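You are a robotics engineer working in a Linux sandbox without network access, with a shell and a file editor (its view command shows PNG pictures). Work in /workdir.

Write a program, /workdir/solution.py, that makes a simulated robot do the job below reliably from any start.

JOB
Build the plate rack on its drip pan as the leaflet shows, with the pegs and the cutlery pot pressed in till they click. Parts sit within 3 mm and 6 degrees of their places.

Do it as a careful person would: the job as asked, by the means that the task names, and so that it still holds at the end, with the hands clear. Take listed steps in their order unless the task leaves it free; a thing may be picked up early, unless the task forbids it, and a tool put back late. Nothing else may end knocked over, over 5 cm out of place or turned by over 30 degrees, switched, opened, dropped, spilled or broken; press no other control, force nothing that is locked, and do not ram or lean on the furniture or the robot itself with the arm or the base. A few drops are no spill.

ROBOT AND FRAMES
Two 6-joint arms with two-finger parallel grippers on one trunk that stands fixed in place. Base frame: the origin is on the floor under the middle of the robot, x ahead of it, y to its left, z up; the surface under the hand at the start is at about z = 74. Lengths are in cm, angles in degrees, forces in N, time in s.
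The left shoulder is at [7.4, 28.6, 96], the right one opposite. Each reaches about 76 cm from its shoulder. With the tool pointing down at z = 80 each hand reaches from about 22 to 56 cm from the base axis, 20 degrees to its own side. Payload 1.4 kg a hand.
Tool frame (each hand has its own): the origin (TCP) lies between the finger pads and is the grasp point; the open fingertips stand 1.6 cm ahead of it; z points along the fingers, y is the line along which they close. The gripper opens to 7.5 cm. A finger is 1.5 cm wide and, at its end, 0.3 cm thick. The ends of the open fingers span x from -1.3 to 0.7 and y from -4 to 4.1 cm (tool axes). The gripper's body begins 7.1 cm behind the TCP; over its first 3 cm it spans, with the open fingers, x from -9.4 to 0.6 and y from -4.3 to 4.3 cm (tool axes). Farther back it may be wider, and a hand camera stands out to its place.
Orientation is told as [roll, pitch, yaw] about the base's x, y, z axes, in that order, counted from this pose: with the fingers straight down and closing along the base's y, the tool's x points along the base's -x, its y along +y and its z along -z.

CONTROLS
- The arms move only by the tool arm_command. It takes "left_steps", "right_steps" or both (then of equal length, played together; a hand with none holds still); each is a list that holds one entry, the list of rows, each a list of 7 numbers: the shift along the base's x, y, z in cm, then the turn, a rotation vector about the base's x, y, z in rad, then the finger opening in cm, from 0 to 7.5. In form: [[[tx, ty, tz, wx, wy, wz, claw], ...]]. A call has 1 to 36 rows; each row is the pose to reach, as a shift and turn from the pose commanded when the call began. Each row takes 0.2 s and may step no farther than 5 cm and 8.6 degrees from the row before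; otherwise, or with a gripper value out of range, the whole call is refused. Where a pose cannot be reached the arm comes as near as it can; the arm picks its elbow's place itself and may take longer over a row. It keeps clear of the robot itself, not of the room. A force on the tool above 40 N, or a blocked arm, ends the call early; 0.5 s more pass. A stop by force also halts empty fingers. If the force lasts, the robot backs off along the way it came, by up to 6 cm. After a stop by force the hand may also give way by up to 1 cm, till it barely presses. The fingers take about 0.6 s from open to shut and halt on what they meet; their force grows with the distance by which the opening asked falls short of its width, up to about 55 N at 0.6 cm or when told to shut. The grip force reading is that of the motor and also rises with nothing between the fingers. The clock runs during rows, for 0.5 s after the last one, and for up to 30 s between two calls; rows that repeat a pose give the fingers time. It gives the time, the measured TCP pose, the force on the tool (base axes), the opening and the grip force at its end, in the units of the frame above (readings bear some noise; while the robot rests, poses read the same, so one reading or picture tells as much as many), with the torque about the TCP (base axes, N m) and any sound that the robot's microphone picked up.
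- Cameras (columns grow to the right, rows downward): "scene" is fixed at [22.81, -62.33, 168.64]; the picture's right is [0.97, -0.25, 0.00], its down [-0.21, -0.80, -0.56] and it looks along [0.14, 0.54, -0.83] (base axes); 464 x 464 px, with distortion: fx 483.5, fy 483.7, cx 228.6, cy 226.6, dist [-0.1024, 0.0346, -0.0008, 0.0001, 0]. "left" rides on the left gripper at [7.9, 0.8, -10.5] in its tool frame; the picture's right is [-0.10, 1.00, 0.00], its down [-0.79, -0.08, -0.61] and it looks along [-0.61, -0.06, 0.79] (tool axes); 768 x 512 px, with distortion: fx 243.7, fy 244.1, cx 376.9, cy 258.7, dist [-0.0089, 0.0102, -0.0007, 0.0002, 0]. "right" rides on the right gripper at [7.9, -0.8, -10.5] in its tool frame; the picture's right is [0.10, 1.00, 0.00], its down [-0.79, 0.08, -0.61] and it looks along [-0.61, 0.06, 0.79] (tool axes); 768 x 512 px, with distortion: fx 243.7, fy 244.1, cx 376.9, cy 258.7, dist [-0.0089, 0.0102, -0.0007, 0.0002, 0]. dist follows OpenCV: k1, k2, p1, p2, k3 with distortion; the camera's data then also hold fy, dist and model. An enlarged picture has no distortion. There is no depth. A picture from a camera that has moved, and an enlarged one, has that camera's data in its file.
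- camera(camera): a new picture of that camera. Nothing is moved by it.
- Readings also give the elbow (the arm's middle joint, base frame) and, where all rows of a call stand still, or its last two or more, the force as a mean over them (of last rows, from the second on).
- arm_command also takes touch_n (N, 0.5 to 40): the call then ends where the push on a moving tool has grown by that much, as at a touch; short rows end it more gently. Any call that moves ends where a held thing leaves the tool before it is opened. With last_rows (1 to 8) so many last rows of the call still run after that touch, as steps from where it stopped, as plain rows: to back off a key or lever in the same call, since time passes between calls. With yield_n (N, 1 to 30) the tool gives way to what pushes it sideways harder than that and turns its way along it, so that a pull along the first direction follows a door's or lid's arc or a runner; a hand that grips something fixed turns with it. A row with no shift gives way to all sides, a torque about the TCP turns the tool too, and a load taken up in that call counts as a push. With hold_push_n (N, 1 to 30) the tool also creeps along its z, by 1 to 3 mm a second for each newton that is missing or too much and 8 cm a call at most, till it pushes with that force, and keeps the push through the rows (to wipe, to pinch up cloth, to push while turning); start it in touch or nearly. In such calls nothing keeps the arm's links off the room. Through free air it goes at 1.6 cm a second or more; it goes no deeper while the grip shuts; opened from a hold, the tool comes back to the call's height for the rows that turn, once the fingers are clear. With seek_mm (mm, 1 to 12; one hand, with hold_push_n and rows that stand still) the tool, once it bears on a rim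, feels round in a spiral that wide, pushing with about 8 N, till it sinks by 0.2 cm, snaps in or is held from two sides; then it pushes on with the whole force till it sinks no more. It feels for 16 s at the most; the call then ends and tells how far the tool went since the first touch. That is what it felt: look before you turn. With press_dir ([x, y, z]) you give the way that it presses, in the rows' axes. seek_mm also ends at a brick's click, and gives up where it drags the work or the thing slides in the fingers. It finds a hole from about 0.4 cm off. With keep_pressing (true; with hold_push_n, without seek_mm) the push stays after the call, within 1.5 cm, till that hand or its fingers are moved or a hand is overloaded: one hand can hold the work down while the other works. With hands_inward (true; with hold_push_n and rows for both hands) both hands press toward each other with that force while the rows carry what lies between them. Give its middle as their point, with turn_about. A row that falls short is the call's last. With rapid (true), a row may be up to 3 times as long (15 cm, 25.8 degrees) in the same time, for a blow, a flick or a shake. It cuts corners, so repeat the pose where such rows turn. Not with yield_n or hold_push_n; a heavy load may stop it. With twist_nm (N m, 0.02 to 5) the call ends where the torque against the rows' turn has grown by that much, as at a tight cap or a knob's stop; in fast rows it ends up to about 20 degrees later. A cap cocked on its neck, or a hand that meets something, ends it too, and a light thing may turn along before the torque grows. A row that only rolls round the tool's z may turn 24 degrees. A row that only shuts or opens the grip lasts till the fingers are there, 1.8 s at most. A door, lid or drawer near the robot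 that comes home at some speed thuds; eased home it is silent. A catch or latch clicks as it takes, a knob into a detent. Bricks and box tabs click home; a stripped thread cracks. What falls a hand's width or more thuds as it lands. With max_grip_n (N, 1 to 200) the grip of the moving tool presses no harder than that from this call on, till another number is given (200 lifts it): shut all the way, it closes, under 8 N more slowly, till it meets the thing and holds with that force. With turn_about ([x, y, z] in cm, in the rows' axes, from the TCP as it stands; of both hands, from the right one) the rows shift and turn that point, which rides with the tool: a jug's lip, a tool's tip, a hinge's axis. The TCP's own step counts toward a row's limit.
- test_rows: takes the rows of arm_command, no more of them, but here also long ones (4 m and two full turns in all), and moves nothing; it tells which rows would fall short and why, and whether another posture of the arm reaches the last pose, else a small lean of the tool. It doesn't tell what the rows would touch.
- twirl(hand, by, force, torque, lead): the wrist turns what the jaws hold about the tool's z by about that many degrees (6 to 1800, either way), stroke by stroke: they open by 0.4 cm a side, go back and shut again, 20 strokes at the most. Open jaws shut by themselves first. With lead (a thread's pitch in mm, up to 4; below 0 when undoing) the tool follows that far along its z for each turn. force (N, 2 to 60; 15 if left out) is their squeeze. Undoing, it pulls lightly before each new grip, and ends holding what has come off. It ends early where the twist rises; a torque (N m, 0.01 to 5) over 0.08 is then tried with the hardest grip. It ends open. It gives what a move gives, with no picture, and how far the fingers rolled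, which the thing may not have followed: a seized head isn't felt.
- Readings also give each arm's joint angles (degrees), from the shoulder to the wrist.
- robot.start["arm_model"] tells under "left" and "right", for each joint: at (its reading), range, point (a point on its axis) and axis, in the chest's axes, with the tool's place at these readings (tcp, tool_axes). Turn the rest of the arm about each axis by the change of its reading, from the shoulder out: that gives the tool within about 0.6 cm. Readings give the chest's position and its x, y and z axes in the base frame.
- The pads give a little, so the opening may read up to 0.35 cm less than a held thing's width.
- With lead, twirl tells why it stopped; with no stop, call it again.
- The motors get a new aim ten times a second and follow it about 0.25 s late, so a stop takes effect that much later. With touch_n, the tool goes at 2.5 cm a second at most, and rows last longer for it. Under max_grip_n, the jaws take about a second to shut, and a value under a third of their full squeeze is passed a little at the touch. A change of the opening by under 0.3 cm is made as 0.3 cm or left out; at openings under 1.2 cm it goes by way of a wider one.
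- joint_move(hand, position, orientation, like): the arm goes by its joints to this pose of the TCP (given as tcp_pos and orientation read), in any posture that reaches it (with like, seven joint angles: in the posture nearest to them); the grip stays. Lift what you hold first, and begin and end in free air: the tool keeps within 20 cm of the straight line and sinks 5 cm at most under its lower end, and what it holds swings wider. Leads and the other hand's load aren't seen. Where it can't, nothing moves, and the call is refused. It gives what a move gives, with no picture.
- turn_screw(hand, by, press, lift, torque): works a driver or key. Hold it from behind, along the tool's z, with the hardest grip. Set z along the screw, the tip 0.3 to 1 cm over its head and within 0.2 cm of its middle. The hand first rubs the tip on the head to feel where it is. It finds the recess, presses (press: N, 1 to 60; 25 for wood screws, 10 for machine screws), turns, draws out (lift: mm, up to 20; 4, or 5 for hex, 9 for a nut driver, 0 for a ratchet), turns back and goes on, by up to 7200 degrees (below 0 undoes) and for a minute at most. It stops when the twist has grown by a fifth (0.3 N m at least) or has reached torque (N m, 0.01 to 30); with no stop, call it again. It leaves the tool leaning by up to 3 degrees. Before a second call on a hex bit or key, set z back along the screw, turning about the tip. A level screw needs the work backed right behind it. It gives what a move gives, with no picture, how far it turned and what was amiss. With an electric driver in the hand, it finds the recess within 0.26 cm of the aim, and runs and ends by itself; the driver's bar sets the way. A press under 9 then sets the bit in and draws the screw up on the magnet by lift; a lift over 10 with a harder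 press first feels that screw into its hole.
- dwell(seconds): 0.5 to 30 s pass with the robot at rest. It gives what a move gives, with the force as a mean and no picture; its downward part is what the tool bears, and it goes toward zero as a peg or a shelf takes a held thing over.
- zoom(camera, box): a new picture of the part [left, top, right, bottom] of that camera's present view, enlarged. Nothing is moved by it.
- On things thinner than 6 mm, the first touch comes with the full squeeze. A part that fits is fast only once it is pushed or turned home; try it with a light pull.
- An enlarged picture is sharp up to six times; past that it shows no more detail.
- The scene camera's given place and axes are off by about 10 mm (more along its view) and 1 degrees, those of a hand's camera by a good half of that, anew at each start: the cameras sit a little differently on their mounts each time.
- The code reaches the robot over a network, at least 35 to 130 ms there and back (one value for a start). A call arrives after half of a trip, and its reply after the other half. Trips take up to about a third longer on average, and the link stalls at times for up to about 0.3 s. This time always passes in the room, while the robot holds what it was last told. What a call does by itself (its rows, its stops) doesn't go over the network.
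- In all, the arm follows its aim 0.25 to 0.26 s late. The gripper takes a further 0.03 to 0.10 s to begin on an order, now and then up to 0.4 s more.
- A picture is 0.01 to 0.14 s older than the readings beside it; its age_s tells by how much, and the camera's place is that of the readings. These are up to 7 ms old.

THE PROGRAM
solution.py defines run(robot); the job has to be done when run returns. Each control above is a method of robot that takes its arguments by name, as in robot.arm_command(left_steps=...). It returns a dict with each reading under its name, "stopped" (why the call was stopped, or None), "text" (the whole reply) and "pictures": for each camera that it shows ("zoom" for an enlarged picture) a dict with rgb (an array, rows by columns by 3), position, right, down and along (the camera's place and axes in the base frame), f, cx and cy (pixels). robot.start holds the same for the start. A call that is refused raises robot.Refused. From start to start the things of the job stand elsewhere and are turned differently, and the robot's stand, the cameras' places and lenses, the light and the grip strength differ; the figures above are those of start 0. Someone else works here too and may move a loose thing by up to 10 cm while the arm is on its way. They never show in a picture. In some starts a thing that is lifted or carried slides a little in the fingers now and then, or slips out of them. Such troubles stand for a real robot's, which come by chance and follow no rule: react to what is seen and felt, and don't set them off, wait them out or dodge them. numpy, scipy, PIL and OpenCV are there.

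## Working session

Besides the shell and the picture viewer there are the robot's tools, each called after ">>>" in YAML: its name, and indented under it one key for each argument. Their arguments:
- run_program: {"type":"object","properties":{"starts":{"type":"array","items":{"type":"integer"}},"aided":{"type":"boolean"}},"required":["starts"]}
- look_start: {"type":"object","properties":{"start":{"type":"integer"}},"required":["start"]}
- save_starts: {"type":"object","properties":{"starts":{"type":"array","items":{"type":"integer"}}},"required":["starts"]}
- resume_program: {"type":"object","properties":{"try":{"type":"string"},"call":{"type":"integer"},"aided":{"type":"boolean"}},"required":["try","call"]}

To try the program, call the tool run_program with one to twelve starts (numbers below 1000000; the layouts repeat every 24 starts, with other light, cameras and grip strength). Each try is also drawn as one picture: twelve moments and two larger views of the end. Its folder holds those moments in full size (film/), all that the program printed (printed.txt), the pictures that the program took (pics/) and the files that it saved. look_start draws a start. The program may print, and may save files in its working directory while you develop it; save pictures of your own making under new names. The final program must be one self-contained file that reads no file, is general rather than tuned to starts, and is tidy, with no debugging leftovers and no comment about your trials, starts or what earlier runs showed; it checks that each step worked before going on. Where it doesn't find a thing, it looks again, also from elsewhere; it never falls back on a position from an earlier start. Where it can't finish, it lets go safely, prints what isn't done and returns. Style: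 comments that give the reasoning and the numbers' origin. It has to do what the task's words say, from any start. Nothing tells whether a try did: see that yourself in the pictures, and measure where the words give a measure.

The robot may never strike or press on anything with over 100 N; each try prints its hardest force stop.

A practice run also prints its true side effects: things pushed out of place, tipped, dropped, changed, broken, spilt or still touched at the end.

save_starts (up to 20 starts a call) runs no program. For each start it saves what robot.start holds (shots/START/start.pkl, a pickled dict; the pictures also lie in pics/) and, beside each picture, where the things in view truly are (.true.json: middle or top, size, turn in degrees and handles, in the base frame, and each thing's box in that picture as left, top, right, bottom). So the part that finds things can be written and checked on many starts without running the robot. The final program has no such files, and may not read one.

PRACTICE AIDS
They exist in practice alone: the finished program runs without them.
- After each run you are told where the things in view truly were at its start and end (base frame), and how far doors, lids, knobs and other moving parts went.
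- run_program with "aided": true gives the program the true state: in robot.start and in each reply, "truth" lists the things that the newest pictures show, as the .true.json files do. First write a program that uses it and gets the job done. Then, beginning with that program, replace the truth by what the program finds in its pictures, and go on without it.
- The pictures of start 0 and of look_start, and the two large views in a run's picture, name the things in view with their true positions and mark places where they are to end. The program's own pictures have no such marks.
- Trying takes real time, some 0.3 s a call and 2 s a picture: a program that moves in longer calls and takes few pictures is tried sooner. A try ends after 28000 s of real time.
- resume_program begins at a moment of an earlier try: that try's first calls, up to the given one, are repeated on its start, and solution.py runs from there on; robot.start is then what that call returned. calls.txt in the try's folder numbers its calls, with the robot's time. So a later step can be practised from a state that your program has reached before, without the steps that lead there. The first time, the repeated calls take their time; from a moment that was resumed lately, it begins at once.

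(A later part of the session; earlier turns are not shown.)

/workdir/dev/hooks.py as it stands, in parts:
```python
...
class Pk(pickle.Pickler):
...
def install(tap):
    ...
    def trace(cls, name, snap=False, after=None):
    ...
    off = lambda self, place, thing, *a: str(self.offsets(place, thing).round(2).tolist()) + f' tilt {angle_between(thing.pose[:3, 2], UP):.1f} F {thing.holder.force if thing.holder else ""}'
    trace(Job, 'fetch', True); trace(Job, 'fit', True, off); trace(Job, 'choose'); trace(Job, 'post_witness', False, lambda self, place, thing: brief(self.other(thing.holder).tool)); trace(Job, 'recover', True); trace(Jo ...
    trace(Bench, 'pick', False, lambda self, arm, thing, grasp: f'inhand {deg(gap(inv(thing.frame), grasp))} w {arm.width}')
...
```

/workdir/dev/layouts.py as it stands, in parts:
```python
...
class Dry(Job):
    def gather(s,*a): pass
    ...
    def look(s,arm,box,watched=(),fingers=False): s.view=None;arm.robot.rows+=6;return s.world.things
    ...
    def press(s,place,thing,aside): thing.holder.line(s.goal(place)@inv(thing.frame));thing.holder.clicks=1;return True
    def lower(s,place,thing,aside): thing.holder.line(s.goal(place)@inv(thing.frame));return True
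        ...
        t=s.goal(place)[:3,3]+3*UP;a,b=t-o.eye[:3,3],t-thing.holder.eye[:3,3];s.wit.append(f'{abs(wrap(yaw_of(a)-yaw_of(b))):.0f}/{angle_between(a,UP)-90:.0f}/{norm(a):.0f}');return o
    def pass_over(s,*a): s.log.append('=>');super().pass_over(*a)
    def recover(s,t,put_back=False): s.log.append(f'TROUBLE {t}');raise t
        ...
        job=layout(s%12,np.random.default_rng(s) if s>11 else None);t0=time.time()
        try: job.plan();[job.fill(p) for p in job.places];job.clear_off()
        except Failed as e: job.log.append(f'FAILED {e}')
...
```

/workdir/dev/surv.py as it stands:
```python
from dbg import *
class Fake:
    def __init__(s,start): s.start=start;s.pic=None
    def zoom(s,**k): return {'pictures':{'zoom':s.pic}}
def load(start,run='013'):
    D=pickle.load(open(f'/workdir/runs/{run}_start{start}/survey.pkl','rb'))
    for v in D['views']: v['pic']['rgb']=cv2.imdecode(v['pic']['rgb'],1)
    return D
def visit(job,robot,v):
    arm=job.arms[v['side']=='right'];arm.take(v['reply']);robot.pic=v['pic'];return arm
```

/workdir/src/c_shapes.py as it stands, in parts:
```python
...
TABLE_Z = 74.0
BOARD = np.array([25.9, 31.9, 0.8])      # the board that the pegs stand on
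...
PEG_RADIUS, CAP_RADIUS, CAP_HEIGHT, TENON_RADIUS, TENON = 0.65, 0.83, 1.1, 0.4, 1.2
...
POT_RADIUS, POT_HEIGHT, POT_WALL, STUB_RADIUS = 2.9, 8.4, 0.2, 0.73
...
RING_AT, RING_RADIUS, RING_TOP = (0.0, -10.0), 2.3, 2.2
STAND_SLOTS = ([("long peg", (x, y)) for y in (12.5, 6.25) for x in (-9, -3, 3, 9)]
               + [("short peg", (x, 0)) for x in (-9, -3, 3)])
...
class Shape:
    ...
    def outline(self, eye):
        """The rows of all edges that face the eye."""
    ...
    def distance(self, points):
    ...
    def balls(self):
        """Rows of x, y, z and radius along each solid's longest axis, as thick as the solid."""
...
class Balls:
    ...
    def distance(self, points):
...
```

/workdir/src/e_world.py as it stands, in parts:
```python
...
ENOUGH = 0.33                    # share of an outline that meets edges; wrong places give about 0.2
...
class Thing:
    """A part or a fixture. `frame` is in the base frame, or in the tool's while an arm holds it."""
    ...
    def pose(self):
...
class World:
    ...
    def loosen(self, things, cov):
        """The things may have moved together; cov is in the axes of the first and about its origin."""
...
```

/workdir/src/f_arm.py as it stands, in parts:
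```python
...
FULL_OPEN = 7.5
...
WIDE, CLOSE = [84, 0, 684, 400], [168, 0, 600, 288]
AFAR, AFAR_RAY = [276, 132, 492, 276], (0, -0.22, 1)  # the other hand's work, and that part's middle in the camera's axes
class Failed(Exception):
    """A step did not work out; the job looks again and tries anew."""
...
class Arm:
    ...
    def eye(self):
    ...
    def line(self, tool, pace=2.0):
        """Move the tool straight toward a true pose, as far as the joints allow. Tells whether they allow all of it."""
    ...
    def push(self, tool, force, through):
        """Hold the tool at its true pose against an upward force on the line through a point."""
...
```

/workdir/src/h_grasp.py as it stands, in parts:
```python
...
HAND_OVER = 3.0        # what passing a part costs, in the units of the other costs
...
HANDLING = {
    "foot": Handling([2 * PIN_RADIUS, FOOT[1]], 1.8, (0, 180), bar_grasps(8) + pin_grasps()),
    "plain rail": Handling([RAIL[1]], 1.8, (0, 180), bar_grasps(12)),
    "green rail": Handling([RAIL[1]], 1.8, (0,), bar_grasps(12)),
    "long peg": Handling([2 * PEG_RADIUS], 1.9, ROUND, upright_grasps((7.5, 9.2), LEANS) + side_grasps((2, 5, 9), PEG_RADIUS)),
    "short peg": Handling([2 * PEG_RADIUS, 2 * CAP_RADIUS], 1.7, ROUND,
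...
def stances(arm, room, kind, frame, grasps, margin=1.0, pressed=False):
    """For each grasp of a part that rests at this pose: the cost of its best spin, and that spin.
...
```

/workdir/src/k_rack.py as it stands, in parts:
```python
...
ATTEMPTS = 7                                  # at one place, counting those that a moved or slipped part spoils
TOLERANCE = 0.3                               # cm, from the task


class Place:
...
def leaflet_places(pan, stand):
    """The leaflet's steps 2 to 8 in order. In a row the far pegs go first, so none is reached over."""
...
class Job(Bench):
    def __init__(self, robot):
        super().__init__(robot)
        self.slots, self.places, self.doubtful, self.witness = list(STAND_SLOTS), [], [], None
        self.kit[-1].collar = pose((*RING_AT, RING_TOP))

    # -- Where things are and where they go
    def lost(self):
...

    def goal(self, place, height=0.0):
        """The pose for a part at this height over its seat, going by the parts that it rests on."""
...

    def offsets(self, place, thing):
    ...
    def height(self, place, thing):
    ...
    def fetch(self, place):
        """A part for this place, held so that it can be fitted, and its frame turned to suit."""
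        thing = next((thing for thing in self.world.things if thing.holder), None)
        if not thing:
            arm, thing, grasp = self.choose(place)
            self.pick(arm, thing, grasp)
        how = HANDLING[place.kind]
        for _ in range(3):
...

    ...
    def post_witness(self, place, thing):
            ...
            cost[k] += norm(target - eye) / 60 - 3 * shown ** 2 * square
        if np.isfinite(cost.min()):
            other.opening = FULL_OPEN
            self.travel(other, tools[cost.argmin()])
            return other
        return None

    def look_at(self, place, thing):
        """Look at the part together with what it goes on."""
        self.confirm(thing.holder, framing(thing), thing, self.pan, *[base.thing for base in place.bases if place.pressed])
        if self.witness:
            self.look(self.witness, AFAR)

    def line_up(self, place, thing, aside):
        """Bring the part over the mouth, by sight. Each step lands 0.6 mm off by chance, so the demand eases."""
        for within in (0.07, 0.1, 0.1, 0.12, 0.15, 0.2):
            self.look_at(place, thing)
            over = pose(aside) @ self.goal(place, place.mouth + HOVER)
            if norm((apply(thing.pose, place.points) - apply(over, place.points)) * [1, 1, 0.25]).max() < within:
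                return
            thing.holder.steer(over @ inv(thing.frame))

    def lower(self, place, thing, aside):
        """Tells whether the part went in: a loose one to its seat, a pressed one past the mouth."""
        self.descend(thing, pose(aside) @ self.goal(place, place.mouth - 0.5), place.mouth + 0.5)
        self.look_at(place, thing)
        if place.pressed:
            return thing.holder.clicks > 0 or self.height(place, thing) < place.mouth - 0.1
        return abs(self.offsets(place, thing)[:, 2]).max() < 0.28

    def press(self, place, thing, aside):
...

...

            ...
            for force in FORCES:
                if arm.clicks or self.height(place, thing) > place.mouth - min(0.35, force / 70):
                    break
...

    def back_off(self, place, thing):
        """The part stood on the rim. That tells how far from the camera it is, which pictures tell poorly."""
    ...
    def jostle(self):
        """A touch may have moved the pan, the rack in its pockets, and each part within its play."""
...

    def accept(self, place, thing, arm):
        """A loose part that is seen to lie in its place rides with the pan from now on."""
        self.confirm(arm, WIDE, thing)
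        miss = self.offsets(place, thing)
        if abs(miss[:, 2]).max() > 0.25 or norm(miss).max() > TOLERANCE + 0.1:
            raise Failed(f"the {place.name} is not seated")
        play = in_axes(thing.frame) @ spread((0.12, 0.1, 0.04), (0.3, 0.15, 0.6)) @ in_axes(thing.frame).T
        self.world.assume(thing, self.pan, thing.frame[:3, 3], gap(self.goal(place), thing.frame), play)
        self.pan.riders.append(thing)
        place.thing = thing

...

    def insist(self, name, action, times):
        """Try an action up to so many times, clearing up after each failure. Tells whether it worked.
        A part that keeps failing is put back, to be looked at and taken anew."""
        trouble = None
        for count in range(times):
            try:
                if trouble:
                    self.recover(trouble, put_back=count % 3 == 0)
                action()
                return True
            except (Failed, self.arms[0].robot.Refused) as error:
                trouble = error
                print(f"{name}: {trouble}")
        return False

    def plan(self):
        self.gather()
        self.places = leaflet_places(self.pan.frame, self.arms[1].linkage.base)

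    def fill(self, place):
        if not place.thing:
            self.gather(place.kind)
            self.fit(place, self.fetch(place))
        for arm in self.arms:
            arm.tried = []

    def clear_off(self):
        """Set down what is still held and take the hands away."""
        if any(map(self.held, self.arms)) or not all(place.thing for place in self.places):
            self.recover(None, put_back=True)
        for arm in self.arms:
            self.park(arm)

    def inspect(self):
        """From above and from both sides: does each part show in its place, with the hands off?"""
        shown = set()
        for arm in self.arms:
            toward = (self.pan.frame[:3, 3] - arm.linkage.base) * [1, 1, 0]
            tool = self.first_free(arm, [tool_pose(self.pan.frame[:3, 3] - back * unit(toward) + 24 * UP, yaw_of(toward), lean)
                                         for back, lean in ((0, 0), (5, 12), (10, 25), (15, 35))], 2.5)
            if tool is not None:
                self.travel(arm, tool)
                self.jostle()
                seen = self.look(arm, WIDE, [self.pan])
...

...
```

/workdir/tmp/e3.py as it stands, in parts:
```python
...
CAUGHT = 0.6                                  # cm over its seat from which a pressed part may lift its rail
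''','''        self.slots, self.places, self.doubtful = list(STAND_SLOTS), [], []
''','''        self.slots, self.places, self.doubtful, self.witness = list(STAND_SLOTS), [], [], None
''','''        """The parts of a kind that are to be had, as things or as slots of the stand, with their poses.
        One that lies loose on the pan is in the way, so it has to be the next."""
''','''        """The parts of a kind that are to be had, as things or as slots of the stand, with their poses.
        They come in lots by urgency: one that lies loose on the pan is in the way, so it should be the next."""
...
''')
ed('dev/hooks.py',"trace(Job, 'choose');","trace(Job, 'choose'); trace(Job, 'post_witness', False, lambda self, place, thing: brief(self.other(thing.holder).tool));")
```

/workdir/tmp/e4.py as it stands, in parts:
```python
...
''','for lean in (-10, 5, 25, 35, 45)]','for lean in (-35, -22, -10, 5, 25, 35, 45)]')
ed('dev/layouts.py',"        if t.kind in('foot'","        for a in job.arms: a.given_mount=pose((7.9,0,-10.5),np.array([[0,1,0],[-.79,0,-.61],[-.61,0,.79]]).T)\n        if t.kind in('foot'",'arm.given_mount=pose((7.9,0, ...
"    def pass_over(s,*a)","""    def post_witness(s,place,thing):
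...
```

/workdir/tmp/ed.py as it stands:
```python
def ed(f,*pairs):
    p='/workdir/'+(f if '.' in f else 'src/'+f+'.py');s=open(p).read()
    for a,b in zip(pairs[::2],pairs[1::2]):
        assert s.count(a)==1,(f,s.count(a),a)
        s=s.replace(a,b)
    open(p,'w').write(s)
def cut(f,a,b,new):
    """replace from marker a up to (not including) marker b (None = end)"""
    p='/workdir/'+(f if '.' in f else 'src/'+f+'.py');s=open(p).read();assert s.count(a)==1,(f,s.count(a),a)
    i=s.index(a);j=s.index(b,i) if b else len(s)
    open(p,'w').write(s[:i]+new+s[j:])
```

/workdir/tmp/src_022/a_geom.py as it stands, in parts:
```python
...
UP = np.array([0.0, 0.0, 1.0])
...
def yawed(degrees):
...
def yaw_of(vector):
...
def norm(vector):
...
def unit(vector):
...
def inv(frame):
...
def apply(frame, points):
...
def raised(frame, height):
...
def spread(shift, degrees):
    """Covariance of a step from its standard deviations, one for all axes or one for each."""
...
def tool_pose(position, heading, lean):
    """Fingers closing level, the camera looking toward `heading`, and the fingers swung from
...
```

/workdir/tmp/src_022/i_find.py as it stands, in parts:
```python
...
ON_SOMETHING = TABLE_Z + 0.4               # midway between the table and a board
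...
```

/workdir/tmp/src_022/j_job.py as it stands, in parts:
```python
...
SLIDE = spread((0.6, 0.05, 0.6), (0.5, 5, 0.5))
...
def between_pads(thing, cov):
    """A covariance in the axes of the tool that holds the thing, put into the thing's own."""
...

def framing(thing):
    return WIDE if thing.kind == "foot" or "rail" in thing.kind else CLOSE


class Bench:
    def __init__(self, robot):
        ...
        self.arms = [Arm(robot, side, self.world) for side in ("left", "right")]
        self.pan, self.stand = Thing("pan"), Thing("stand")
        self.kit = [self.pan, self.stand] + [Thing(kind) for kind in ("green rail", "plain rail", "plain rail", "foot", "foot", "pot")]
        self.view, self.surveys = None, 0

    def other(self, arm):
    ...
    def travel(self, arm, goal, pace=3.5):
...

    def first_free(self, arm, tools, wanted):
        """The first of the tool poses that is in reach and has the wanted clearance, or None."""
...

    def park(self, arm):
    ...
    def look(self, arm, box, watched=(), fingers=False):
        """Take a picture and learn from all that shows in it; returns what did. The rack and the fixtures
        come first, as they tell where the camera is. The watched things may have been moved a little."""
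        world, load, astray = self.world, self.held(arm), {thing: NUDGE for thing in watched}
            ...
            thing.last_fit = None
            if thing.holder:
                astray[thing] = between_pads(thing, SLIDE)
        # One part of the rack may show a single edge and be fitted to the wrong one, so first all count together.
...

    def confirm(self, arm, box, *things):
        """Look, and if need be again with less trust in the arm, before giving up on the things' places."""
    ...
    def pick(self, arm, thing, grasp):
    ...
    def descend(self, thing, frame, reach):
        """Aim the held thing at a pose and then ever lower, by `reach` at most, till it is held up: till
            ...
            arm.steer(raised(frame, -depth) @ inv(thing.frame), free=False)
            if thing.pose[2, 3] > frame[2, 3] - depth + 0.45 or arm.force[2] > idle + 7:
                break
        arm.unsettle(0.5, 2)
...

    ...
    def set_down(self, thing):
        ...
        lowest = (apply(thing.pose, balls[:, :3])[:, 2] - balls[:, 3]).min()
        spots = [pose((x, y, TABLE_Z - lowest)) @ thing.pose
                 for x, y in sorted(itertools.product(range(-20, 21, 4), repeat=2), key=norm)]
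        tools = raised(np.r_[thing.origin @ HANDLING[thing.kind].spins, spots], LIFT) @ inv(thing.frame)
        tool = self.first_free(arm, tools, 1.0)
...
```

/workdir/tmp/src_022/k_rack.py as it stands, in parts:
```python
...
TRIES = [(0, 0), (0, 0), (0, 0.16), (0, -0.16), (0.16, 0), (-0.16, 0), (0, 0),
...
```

View /workdir/tmp/a.png

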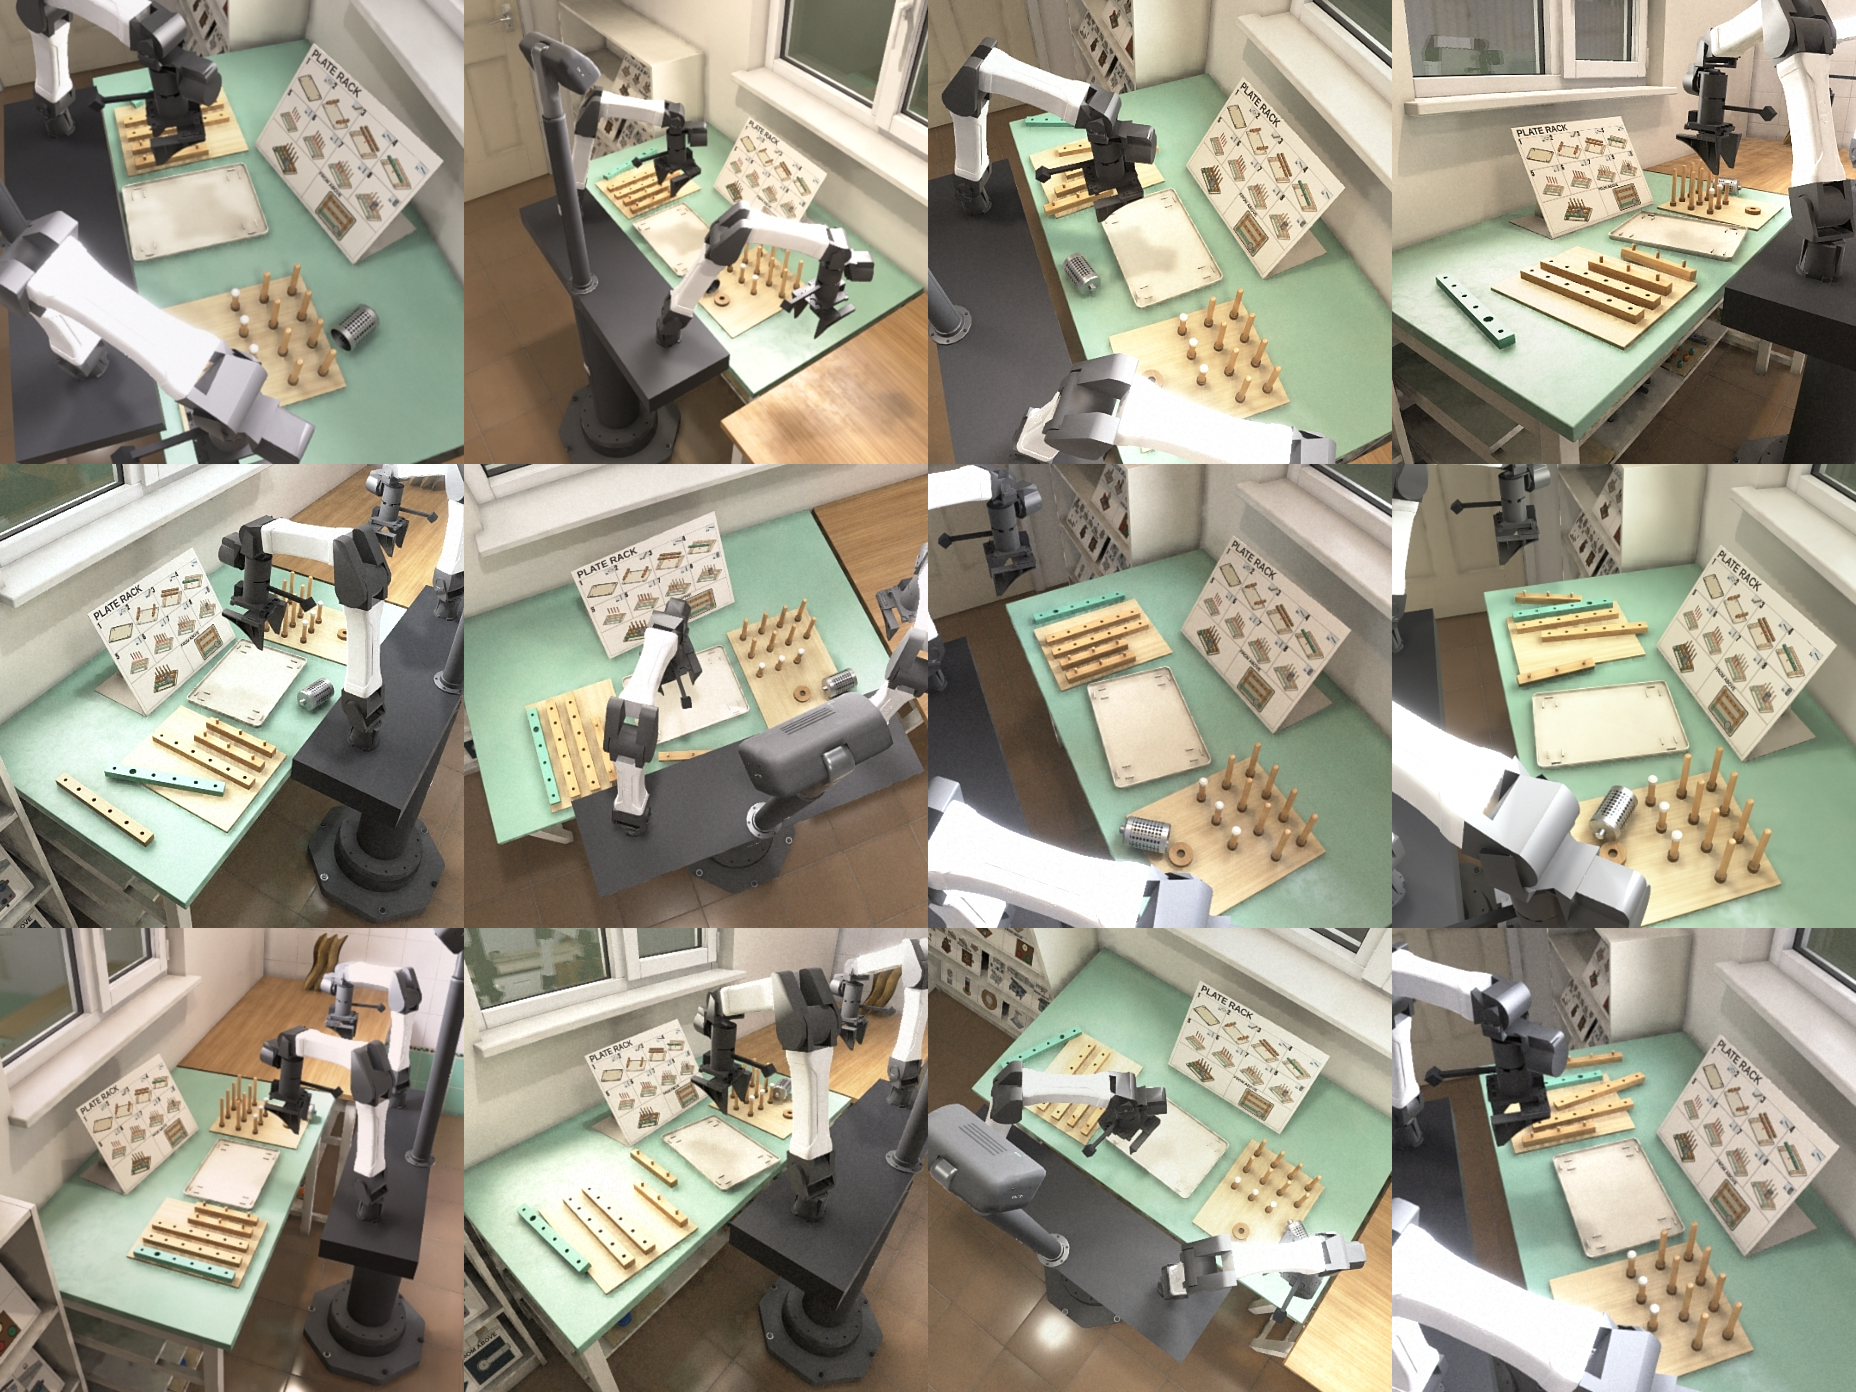

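```bash
cd /workdir/tmp && cat > e31.py <<'EOF'
from ed import *
ed('j_job','''    def first_free(self, arm, tools, wanted):''','''    def reaches(self, arm, goal):
        """Travel to a pose that the job can do without, and tell whether the arm got there."""
        try:
            self.travel(arm, goal)
        except Unreachable:
            return False
        return True

    def first_free(self, arm, tools, wanted):''',
'''        """Take a picture and learn from all that shows in it; returns what did. The rack and the fixtures
        come first, as they tell where the camera is. The watched things may have been moved a little."""''',
'''        """Take a picture and learn from all that shows in it; returns what did. The rack and the fixtures come
        first, as they tell where the camera is. The watched things and the hand's own load may have moved a little."""''',
'''            if thing.holder:
                astray[thing] = between_pads(thing, SLIDE)''','''            if thing is load or thing.holder and thing in watched:
                astray[thing] = between_pads(thing, SLIDE)''',
'''                if tool is not None:
                    self.travel(arm, tool)
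                    seen = self.look(arm, WIDE, fingers''','''                if tool is not None and self.reaches(arm, tool):
                    seen = self.look(arm, WIDE, fingers''',
'''            if thing.pose[2, 3] > frame[2, 3] - depth + 0.45 or arm.force[2] > idle + 7:
                break''','''            trail, push = thing.pose[2, 3] - frame[2, 3] + depth, arm.force[2] - idle
            if trail > 0.75 or push > 7 or trail > 0.45 and push > 3:
                break''',
'''        spots = [pose((x, y, TABLE_Z - lowest)) @ thing.pose
                 for x, y in sorted(itertools.product(range(-20, 21, 4), repeat=2), key=norm)]
''','''        spots = [pose((x, y, TABLE_Z - lowest)) @ thing.pose for x, y in shifts(20, 4)]
        # The table is known to reach as far toward the robot as the peg board does.
        spots = [spot for spot in spots if apply(inv(self.stand.frame) @ spot, balls[:, :3])[:, 1].min() > 4 - BOARD[1] / 2]
''',
'''np.r_[thing.origin @ HANDLING[thing.kind].spins, spots]''','''np.array([*thing.origin @ HANDLING[thing.kind].spins, *spots])''',
'''def framing(thing):''','''def shifts(reach, step):
    """A square grid of shifts on the table, the shortest first."""
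    return sorted(itertools.product(range(-reach, reach + 1, step), repeat=2), key=norm)


def framing(thing):''',
'''        self.pan, self.stand = Thing("pan"), Thing("stand")
        self.kit = [self.pan, self.stand] + [Thing(kind) for kind in ("green rail", "plain rail", "plain rail", "foot", "foot", "pot")]
''','''        self.pan, self.stand, self.pot = Thing("pan"), Thing("stand"), Thing("pot")
        self.kit = [self.pan, self.stand, *map(Thing, ("green rail", "plain rail", "plain rail", "foot", "foot")), self.pot]
''')
ed('k_rack','''        self.slots, self.places, self.doubtful, self.witness = list(STAND_SLOTS), [], [], None
        self.kit[-1].collar = pose((*RING_AT, RING_TOP))
''','''        self.slots, self.places, self.doubtful = list(STAND_SLOTS), [], []
        self.trouble = None                      # the last failure, until it has been cleared up
        self.witness, self.caught = None, False  # for the part being fitted: the arm that watches, and whether it is well in
        self.pot.collar = pose((*RING_AT, RING_TOP))
''',
'''    def goal(self, place, height=0.0):''','''    def stays_on_board(self, frame, roll):
        """Whether a pot that lies at this pose can roll so many cm either way and keep its weight over the board."""
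        local = inv(self.stand.frame) @ frame
        weights = apply(local, POT_HEIGHT / 3 * UP) + np.outer((-roll, roll), np.cross(local[:3, 2], UP))
        return (abs(weights[:, :2]) < BOARD[:2] / 2 - 0.5).all()

    def secure_pot(self):
        """A pot that lies on the board rolls by about 1 cm while the pegs are drawn. From the edge
        it would drop off and run on, perhaps off the table, so it is first laid farther in."""
        pot, how = self.pot, HANDLING["pot"]
        self.gather()
        if pot.holder:
            return self.set_down(pot)
        if pot in self.lost() or pot.frame[2, 3] < ON_SOMETHING + POT_RADIUS or self.stays_on_board(pot.frame, 2.5):
            return
        room, axis = self.room(without=pot), np.linspace(POT_RADIUS - TENON, POT_HEIGHT - 1, 5)[:, None] * UP
        spots = [pose((x, y, 0)) @ pot.frame for x, y in shifts(12, 1)]
        spots = [spot for spot in spots if self.stays_on_board(spot, 4)
                 and room.distance(apply(spot, axis) + UP).min() > POT_RADIUS + 0.7]
        for spot, arm in itertools.product(spots[:30], self.arms[::-1]):
            costs, spins = stances(arm, room, "pot", pot.frame, how.grasps)
            costs += stances(arm, room, "pot", spot, how.grasps)[0] + how.carrying
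            if costs.min() < 2 * HAND_OVER:
                self.pick(arm, pot, (spins @ how.grasps)[costs.argmin()])
                pot.origin = spot
                self.set_down(pot)
                return self.confirm(arm, WIDE, pot)

    def goal(self, place, height=0.0):''',
'''        if np.isfinite(cost.min()):
            other.opening = FULL_OPEN
            self.travel(other, tools[cost.argmin()])
            return other
        return None

    def look_at(self, place, thing):
        """Look at the part together with what it goes on."""
        self.confirm(thing.holder, framing(thing), thing, self.pan, *[base.thing for base in place.bases if place.pressed])
        if self.witness:
            self.look(self.witness, AFAR)
''','''        other.opening = FULL_OPEN
        return other if any(self.reaches(other, tools[k]) for k in np.argsort(cost)[:5] if np.isfinite(cost[k])) else None

    def look_at(self, place, thing):
        """Look at the part together with what it goes on. Once it is well in its hole, neither can have strayed."""
        if self.caught:
            self.look(thing.holder, framing(thing))
        else:
            self.confirm(thing.holder, framing(thing), thing, self.pan, *[base.thing for base in place.bases if place.pressed])
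        if self.witness:
            self.look(self.witness, AFAR, [] if self.caught else [thing])
        self.caught = self.caught or place.pressed and self.height(place, thing) < CAUGHT
''',
'''        return abs(self.offsets(place, thing)[:, 2]).max() < 0.28
''','''        return abs(self.offsets(place, thing)[:, 2]).max() < SEATED
''',
'''                if arm.clicks or self.height(place, thing) > place.mouth - min(0.35, force / 70):''',
'''                if arm.clicks or not self.caught and self.height(place, thing) > place.mouth - min(0.35, force / 70):''',
'''        if self.witness:
            self.look(self.witness, AFAR)
        self.travel(arm, self.goal(place, place.mouth + HOVER + 0.1) @ inv(thing.frame), 1.5)
        arm.clicks, caught = 0, False
        for along, across in TRIES:
            aside = yawed(yaw_of(thing.pose[:3, 3] - arm.eye[:3, 3])) @ [along, across, 0]
            if not caught:
                self.line_up(place, thing, aside)
            if (caught or self.lower(place, thing, aside)) and (not place.pressed or self.press(place, thing, aside * caught)):
                break
            # What is caught in its hole stays there, and is rocked a little for the next push.
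            caught = place.pressed and self.height(place, thing) < CAUGHT
            if not caught:
                self.back_off(place, thing)
        else:
            if not caught:
''','''        if self.witness:
            self.look(self.witness, AFAR, [thing])
        self.travel(arm, self.goal(place, place.mouth + HOVER + 0.1) @ inv(thing.frame), 1.5)
        arm.clicks, self.caught = 0, False
        for along, across in TRIES:
            aside = yawed(yaw_of(thing.pose[:3, 3] - arm.eye[:3, 3])) @ [along, across, 0]
            if self.caught:  # it stays in its hole, and is rocked a little for the next push
                done = self.press(place, thing, aside)
            else:
                self.line_up(place, thing, aside)
                done = self.lower(place, thing, aside) and (not place.pressed or self.press(place, thing, np.zeros(3)))
            if done:
                break
            if not self.caught:
                self.back_off(place, thing)
        else:
            if not self.caught:
''',
'''        self.confirm(arm, WIDE, thing)
        miss = self.offsets(place, thing)
        if abs(miss[:, 2]).max() > 0.25 or norm(miss).max() > TOLERANCE + 0.1:
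            raise Failed(f"the {place.name} is not seated")
''','''        self.confirm(arm, WIDE, thing)
        for looker in (self.other(arm), arm):
            if not self.lies_within(place, thing, 0.22):  # one picture tells heights poorly
                self.world.loosen([thing], spread(0.15, 0.3))
                self.overlook(looker, thing)
        if not self.lies_within(place, thing, SEATED):
            raise Failed(f"the {place.name} is not seated")
''',
'''    def accept(self, place, thing, arm):''','''    def lies_within(self, place, thing, limit):
        miss = self.offsets(place, thing)
        return abs(miss[:, 2]).max() < limit and norm(miss).max() < limit + 0.15

    def overlook(self, arm, *watched):
        """Look at the rack from above, on this arm's side. Returns what showed."""
        toward = (self.pan.frame[:3, 3] - arm.linkage.base) * [1, 1, 0]
        self.park(self.other(arm))
        tool = self.first_free(arm, [tool_pose(self.pan.frame[:3, 3] - back * unit(toward) + up * UP, yaw_of(toward), lean)
                                     for up in (17, 24) for back, lean in ((5, 12), (10, 25), (0, 0), (15, 35))], 2.5)
        return self.look(arm, WIDE, watched) if tool is not None and self.reaches(arm, tool) else []

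    def accept(self, place, thing, arm):''',
'''TOLERANCE = 0.3                               # cm, from the task
''','''TOLERANCE = 0.3                               # cm, from the task
SEATED = 0.33                                 # cm that a seated bar may seem too high; on a lug it is 0.55
''')
cut('k_rack','''    def insist(self''',None,'''    def insist(self, name, action, times):
        """Try an action up to so many times, clearing up after each failure. Tells whether it worked.
        A part that keeps failing is put back, to be looked at and taken anew."""
        for count in range(times):
            try:
                if self.trouble:
                    self.recover(self.trouble, put_back=count % 3 == 0)
                    self.trouble = None
                action()
                return True
            except (Failed, self.arms[0].robot.Refused) as error:
                self.trouble = error
                print(f"{name}: {error}")
        return False

    def plan(self):
        self.gather()
        self.places = leaflet_places(self.pan.frame, self.arms[1].linkage.base)

    def fill(self, place):
        if not place.thing:
            self.gather(place.kind)
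            self.fit(place, self.fetch(place))
        for arm in self.arms:
            arm.tried = []

    def build(self):
        """The whole job up to the last part; tells whether all of them are in."""
        if not self.insist("looking round", self.plan, 3):
            return False
        self.insist("securing the pot", self.secure_pot, 3)
        return all(self.insist(place.name, lambda: self.fill(place), ATTEMPTS) for place in self.places)

    def clear_off(self):
        """Set down what is still held and take the hands away."""
        for load in filter(None, map(self.held, self.arms)):
            self.set_down(load)
        for arm in self.arms:
            self.park(arm)

    def inspect(self):
        """From both sides: does each part show in its place, with the hands off?"""
        shown = set()
        for arm in self.arms:
            self.jostle()
            seen = self.overlook(arm, self.pan)
            shown.update(place for place in self.places if seen and self.sits(place, seen))
            self.park(arm)
        self.doubtful = [place for place in self.places if place not in shown or place in self.doubtful]

    def sits(self, place, seen):
        if not place.pressed:
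            return place.thing in seen and norm(self.offsets(place, place.thing)).max() < TOLERANCE
        part = Thing(place.kind, self.goal(place))
        fit = self.view.fit(self.world.outline(self.view, part), part.frame, spread(0.05, 2))
        return fit is not None and fit.support > ENOUGH


def run(robot):
    job = Job(robot)
    built = job.build()
    if not job.insist("clearing off", job.clear_off, 3):
        print("Not done: the hands could not be taken clear.")
    if not built:
        print("Not done:", ", ".join(place.name for place in job.places if not place.thing) or "the whole rack")
    elif not job.insist("the last look", job.inspect, 2) or job.doubtful:
        print("All parts were fitted, but not seen in place at the end:", ", ".join(place.name for place in job.doubtful) or "the rack")
    else:
        print("The rack is built.")
''')
ed('k_rack','''        thing = next((thing for thing in self.world.things if thing.holder), None)
        if not thing:
''','''        thing = next((thing for thing in self.world.things if thing.holder), None)
        if thing and thing.kind != place.kind:
            self.set_down(thing)
        if not thing or not thing.holder:
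''')
ed('dev/layouts.py','''job.plan();[job.fill''','''job.plan();job.secure_pot();[job.fill''',
'''    def pass_over(s,*a)''','''    def descend(s,thing,frame,reach): thing.holder.line(raised(frame,-1.8)@inv(thing.frame));s.log.append(f'SET{(inv(s.stand.frame)@frame)[:2,3].round(1)}'.replace(' ','_'))
    def pass_over(s,*a)''')
ed('dev/hooks.py','''trace(Job, 'choose');''','''trace(Job, 'choose'); trace(Job, 'secure_pot', True); trace(Job, 'overlook');''')
EOF
python e31.py && cd ../dev && nproc && (for s in 0 1 2 3 4 5 6 7 8 9 10 11; do echo $s; done | xargs -P 6 -n 1 python layouts.py) 2>&1 | cut -c1-260
```

```text
2
3 (45,2,10) f:Lx0z2.2l10 f:Lx0z2.2l30 p:Lx0z2.2l10 p:Lx0z2.2l10 g:Lx6z2.2l30 => g:Rx-6z2.1l40 p:Rx0z2.2l105 => p:Lx0z7.6l33 cpu 178 t 602 
    92/15/24 88/15/24 88/15/24 92/23/29 98/15/29 101/15/29 92/15/29 104/15/29 97/15/35 66/23/35 78/23/35 84/15/29
4 (45,15,-85) f:Lx0z2.2l10 f:Lx0z2.2l10 p:Lx0z2.2l10 p:Lx-3z2.2l30 g:Lx0z2.2l10 l:Lx0z7.5l46 p:Rx0z2.2l75 => p:Lx0z7.6l15 cpu 201 t 595 
    90/15/24 87/15/24 93/15/24 91/15/29 91/15/24 93/15/24 90/15/29 88/15/29 78/15/24 88/15/29 70/23/29 91/15/24
2 (45,11,-90) f:Lx0z2.2l10 f:Lx0z2.2l10 p:Lx0z2.2l10 p:Lx0z2.2l10 g:Lx0z2.2l10 l:Rx0z7.5l46 p:Rx0z2.2l105 => p:Lx0z6.6l15 cpu 203 t 587 
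    91/15/24 95/15/24 86/15/29 81/15/29 95/15/24 87/15/24 90/15/29 88/15/29 83/15/29 91/23/29 91/23/29 62/23/29
1 (37,12,-90) f:Lx0z2.2l10 f:Lx0z2.2l10 p:Lx0z2.2l10 p:Lx0z2.2l10 g:Lx0z2.2l10 p:Lx0z2.2l105 => p:Rx0z6.6l15 cpu 218 t 589 
    87/15/24 87/15/24 86/15/24 89/15/29 100/23/29 108/23/29 98/23/29 84/23/29 120/23/29 59/33/35 73/23/35 138/23/35
0 (32,5,-2) f:Rx-0z4.0l45 f:Lx0z2.2l10 p:Lx0z2.2l10 p:Lx0z2.2l10 g:Lx0z2.2l10 => g:Rx-12z2.0l48 => g:Lx3z2.1l0 p:Rx0z4.0l60 cpu 221 t 643 
    90/15/24 111/23/29 123/23/29 90/43/35 113/15/35 78/23/35 83/23/35 89/33/35 86/33/35 70/23/35 109/33/35 130/23/35
5 (36,6,-90) f:Lx2z2.2l10 f:Lx-8z2.2l12 p:Lx0z2.2l10 p:Lx0z2.2l10 g:Lx0z2.2l10 p:Rx0z6.6l46 cpu 233 t 587 
    88/15/24 87/15/24 86/15/29 84/15/29 110/23/29 99/23/29 92/15/29 83/23/29 137/15/29 74/23/29 87/23/35 130/23/29
6 (49,7,-98) p:Rx0z4.0l105 SET[_-9.9_-14.7] f:Lx0z2.2l10 f:Lx0z2.2l20 p:Lx-3z2.2l20 => p:Rx12z2.2l20 p:Lx0z2.2l10 g:Lx0z2.2l10 l:Rx0z7.5l52 l:Rx0z7.5l46 p:Rx0z2.2l105 => p:Lx0z6.6l15 cpu 124 t 642 
    95/15/24 94/15/24 89/15/29 86/15/29 91/15/24 89/15/24 87/15/24 89/15/29 102/15/24 95/23/29 91/15/24 64/23/29
7 (50,5,-7) f:Lx0z2.2l10 f:Lx0z4.1l35 p:Lx0z2.2l10 p:Lx0z2.2l10 g:Lx0z2.2l20 l:Rx0z7.5l52 p:Rx0z2.2l105 => p:Lx0z6.6l40 cpu 106 t 594 
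    96/15/24 92/15/24 88/15/24 93/15/24 102/15/35 83/15/35 88/15/29 91/15/24 69/15/35 85/23/35 88/23/29 66/15/29
8 (50,12,-90) f:Lx0z2.2l10 f:Lx0z2.2l20 p:Lx0z2.1l40 p:Lx0z2.2l10 g:Lx0z2.2l10 l:Lx0z7.5l52 l:Rx0z7.5l52 l:Rx0z7.5l46 l:Rx0z7.5l52 p:Rx0z4.0l105 => p:Lx0z7.6l25 cpu 108 t 592 
    89/15/29 93/15/24 90/15/29 85/15/29 92/15/24 89/15/24 86/15/29 91/15/29 65/15/29 101/15/29 93/15/29 110/15/29
9 (43,13,-12) f:Lx0z2.2l10 f:Lx0z2.2l20 p:Lx0z2.2l10 p:Lx0z2.2l10 g:Lx0z2.2l30 l:Lx0z7.5l46 p:Rx0z2.2l105 => p:Lx0z6.6l15 cpu 121 t 602 
    86/15/29 90/15/24 94/15/24 94/23/29 105/15/35 100/15/35 96/23/29 106/23/29 87/23/35 90/23/29 75/23/29 67/15/29
10 (41,-4,-93) p:Rx0z6.5l90 SET[_7.5_-1.5] f:Lx0z2.2l10 f:Rx-2z2.2l30 p:Lx-3z2.2l20 p:Lx0z2.2l10 g:Lx0z2.2l10 p:Rx0z6.6l46 cpu 124 t 612 
    91/15/24 85/15/24 90/15/29 79/15/29 84/15/24 83/15/24 87/15/29 84/15/29 93/23/29 88/23/29 85/23/29 78/23/29
11 (49,10,-90) f:Lx0z2.2l10 f:Lx-2z2.1l40 p:Lx0z2.2l30 p:Lx0z2.2l10 g:Lx0z2.2l10 l:Rx0z7.5l46 l:Rx0z7.5l46 p:Rx0z2.2l90 => p:Lx0z6.6l25 cpu 113 t 593 
    89/15/24 88/15/24 85/15/29 81/15/29 94/15/24 93/15/24 89/15/29 84/15/29 66/15/29 97/15/29 96/15/29 61/23/29
```

```bash
cd /workdir && grep -E "pass_over |choose ->" runs/022_start30/log.txt | head -8 | cut -c1-170; grep -E "pass_over |choose ->" runs/022_start24/log.txt | head -12 | cut -c1-170; ls runs/022_start29/snap | tail -22 | tr '\n' ' '; ls runs/022_start34/snap | tail -22 | tr '\n' ' '; dev/lg 022_start34 655 680
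```

```text
   choose -> (left foot [0.  0.  2.2]z[ 0.17  0.   -0.98])  
   choose -> (left foot [0.  0.  2.2]z[ 0.34  0.   -0.94])  
   choose -> (right foot [0.  0.  2.2]z[ 0.17  0.   -0.98])  
   choose -> (left plain rail [0.  0.  2.1]z[ 0.64  0.   -0.77])  
   choose -> (left plain rail [0.  0.  2.2]z[ 0.17  0.   -0.98])  
   choose -> (left green rail [-3.   0.   2.2]z[-0.17  0.   -0.98])  
   choose -> (right long peg [0.  0.  7.5]z[ 0.    0.79 -0.62])  
   choose -> (right long peg [0.  0.  7.5]z[-0.12  0.71 -0.69])  
   choose -> (right foot [-0.3 -0.6  4. ]z[ 0.35  0.61 -0.71])  
   choose -> (left foot [0.  0.  2.2]z[ 0.17  0.   -0.98])  
   choose -> (left plain rail [0.  0.  2.2]z[ 0.17  0.   -0.98])  
   choose -> (left plain rail [0.  0.  2.2]z[ 0.17  0.   -0.98])  
   choose -> (left green rail [6.  0.  2.2]z[-0.17  0.   -0.98])  
[149] t218 pass_over green rail [ 38.   4. 102.]z[ 0.85 -0.31 -0.42] [-12.    0.    2.2]z[ 0.17  0.   -0.98]
   pass_over -> None inhand [-0.02  0.01  0.1  -0.7   0.32  0.14] w 2.75 
   choose -> (right green rail [0.  0.  2.2]z[ 0.17  0.   -0.98])  
   choose -> (right long peg [0.  0.  7.5]z[-0.07  0.42 -0.91])  cpu 7
   choose -> (right long peg [0.  0.  7.5]z[ 0.    0.42 -0.91])  cpu 6
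   choose -> (right long peg [0.  0.  7.5]z[ 0.    0.26 -0.97])  
   choose -> (right long peg [0.  0.  7.5]z[ 0.04  0.25 -0.97])  
0412_fetch.pkl 0421_fit.pkl 0453_fetch.pkl 0462_fit.pkl 0487_fetch.pkl 0496_fit.pkl 0541_fetch.pkl 0550_fit.pkl 0576_fetch.pkl 0585_fit.pkl 0608_fetch.pkl 0616_fit.pkl 0638_fetch.pkl 0646_fit.pkl 0671_fetch.pkl 0680_fit.pkl 0708_fetch.pkl 0716_fit.pkl 0738_fetch.pkl 0749_fit.pkl 0781_recover.pkl 0782_recover.pkl 0312_fetch.pkl 0322_fit.pkl 0356_fetch.pkl 0365_fit.pkl 0391_fetch.pkl 0401_fit.pkl 0423_fetch.pkl 0433_fit.pkl 0456_fetch.pkl 0466_fit.pkl 0491_fetch.pkl 0500_fit.pkl 0526_fetch.pkl 0534_fit.pkl 0568_fetch.pkl 0576_fit.pkl 0601_fetch.pkl 0610_fit.pkl 0632_fetch.pkl 0642_fit.pkl 0679_recover.pkl 0680_recover.pkl   [655] look l RK+72/65:0.02 gr+80/70:0.02 pl+83/62:0.01 pl+72/41:0.03 fo+49/49:0.01 pa+50/71:0.01 st+73/73:0.03 po*+65/49:0.02
   line_up -> None [[-0.04, -0.02, 1.63]] tilt 0.2 F [-0.5  0.4  1.2] 
  [656] steer* [-0.04  0.01  0.93] -> [-0.04 -0.    0.01] F [-0.6  0.   2.2] play 0.14
  [657] steer* [-0.04 -0.    0.34] -> [ 0.02 -0.01  0.03] F [-0.2  0.1  0.8] play 0.07
  [658] steer* [ 0.02 -0.01  0.36] -> [0.01 0.   0.01] F [-2.2 -1.9  6.3] play 0.01
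  [659] steer* [0.01 0.   0.34] -> [0.15 0.18 0.3 ] F [-4.7 -4.3  9.3] play -0.01
  [660] look r RK+70/70:0.20 gr+73/70:0.02 pl+74/67:0.02 pl+84/74:0.02 fo+57/57:0.02 fo+62/62:0.01 pa+64/72:0.02 po*+67/67:0.06
  [661] look l RK+72/66:0.03 gr+80/72:0.04 pl+82/65:0.02 pl+73/41:0.03 fo+54/54:0.04 pa+48/71:0.01 st+73/73:0.03 po*+67/39:0.22
   lower -> True [[0.08, 0.01, 0.15]] tilt 1.6 F [-4.7 -4.3  9.3] 
  [662] push 7 miss [-0.04  0.16  0.01  0.17 -0.37  0.04] F [1.3 0.7 5.6]
  [663] look r RK+70/71:0.18 gr+75/70:0.04 pl+76/71:0.02 pl+83/75:0.02 fo+56/56:0.05 fo+64/64:0.01 pa+63/71:0.01 po*+72/72:0.08
  [664] look l RK+72/65:0.02 gr+81/73:0.03 pl+83/65:0.02 pl+73/42:0.03 fo+49/49:0.03 pa+47/68:0.01 st+73/74:0.03 po*+67/43:0.06
  [665] push 13 miss [-0.18  0.05 -0.11  0.25  0.56  0.01] F [-1.6 -0.7 15.1]
  [666] look r RK+67/67:0.32 gr+76/70:0.07 pl+74/70:0.02 pl+83/75:0.01 fo+59/59:0.05 fo+63/63:0.01 pa+62/71:0.02 po*+73/73:0.03
  [667] look l RK+70/63:0.03 gr+80/71:0.02 pl+84/66:0.01 pl+71/40:0.02 fo+48/48:0.02 pa+47/68:0.02 st+73/73:0.03 po*+65/42:0.02
  [668] push 18 miss [-0.29 -0.1  -0.22  0.1   0.79 -0.23] F [ 0.2 -0.2 15.9]
  [669] look r RK+68/68:0.54 gr+77/70:0.10 pl+76/71:0.01 pl+83/75:0.01 fo+59/59:0.04 fo+62/62:0.01 pa+64/71:0.02 po*+74/74:0.01
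  [670] look l RK+71/65:0.04 gr+80/71:0.02 pl+84/66:0.01 pl+72/41:0.02 fo+52/52:0.03 pa+47/68:0.01 st+73/73:0.03 po*+67/42:0.02
  [671] push 22 miss [-0.25 -0.01 -0.02  0.49  0.64 -0.15] F [ 4.1  3.7 14.3]
  [672] look r RK+62/62:0.44 gr+76/70:0.12 pl+70/72:0.03 pl+83/75:0.02 fo+58/58:0.04 fo+62/62:0.02 pa+61/70:0.03 po*+75/75:0.01
  [673] look l RK+69/62:0.08 gr+78/67:0.07 pl+83/66:0.02 pl+71/44:0.02 fo+50/50:0.03 pa+46/68:0.01 st+73/73:0.03 po*+64/46:0.03
  [674] STOP/SOUND None ["right hand out of reach, approached as far as the arm can: row 5 (row 5: the arm would meet the robot's body; short by 0.5 cm and 1.0 degrees)"]
  [675] steer* [-0.33 -0.09 -0.  ] -> [-0.84 -0.47 -0.3 ] F [ 3.1  4.2 13.8] play 0.14
  [675] push 0 miss [-0.84 -0.47 -0.3  -0.71  2.34 -0.77] F [ 3.1  4.2 13.8]
   press -> False [[-1.15, -0.56, -0.41]] tilt 2.4 F [ 3.1  4.2 13.8] 
  [676] STOP/SOUND None ["right hand out of reach, approached as far as the arm can: row 4 (row 4: the arm would meet the robot's body; short by 0.6 cm and 1.0 degrees)", 'heard: snap']
  [677] steer* [-0.84 -0.42 -0.68] -> [-0.8  -0.6  -0.44] F [7.  9.5 8.2] play -0.09
  [677] push 0 miss [-0.8  -0.6  -0.44 -1.02  1.97 -1.04] F [7.  9.5 8.2]
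   press -> True [[-1.07, -0.74, -0.44]] tilt 2.2 F [7.  9.5 8.2] 
  [678] steer* [0. 0. 0.] -> [-0.14  0.04 -0.15] F [ 2.7  8.6 11.8] play 0.07
[679] t914 recover row 1 steps farther than a row can; nothing moved
[679] t914 recover row 1 steps farther than a row can; nothing moved
[679] t914 recover row 1 steps farther than a row can; nothing moved
[679] t914 recover row 1 steps farther than a row can; nothing moved
[679] t914 recover row 1 steps farther than a row can; nothing moved
[679] t914 recover row 1 steps farther than a row can; nothing moved
[680] t920 recover row 1 steps farther than a row can; nothing moved
[680] t920 recover row 1 steps farther than a row can; nothing moved
```

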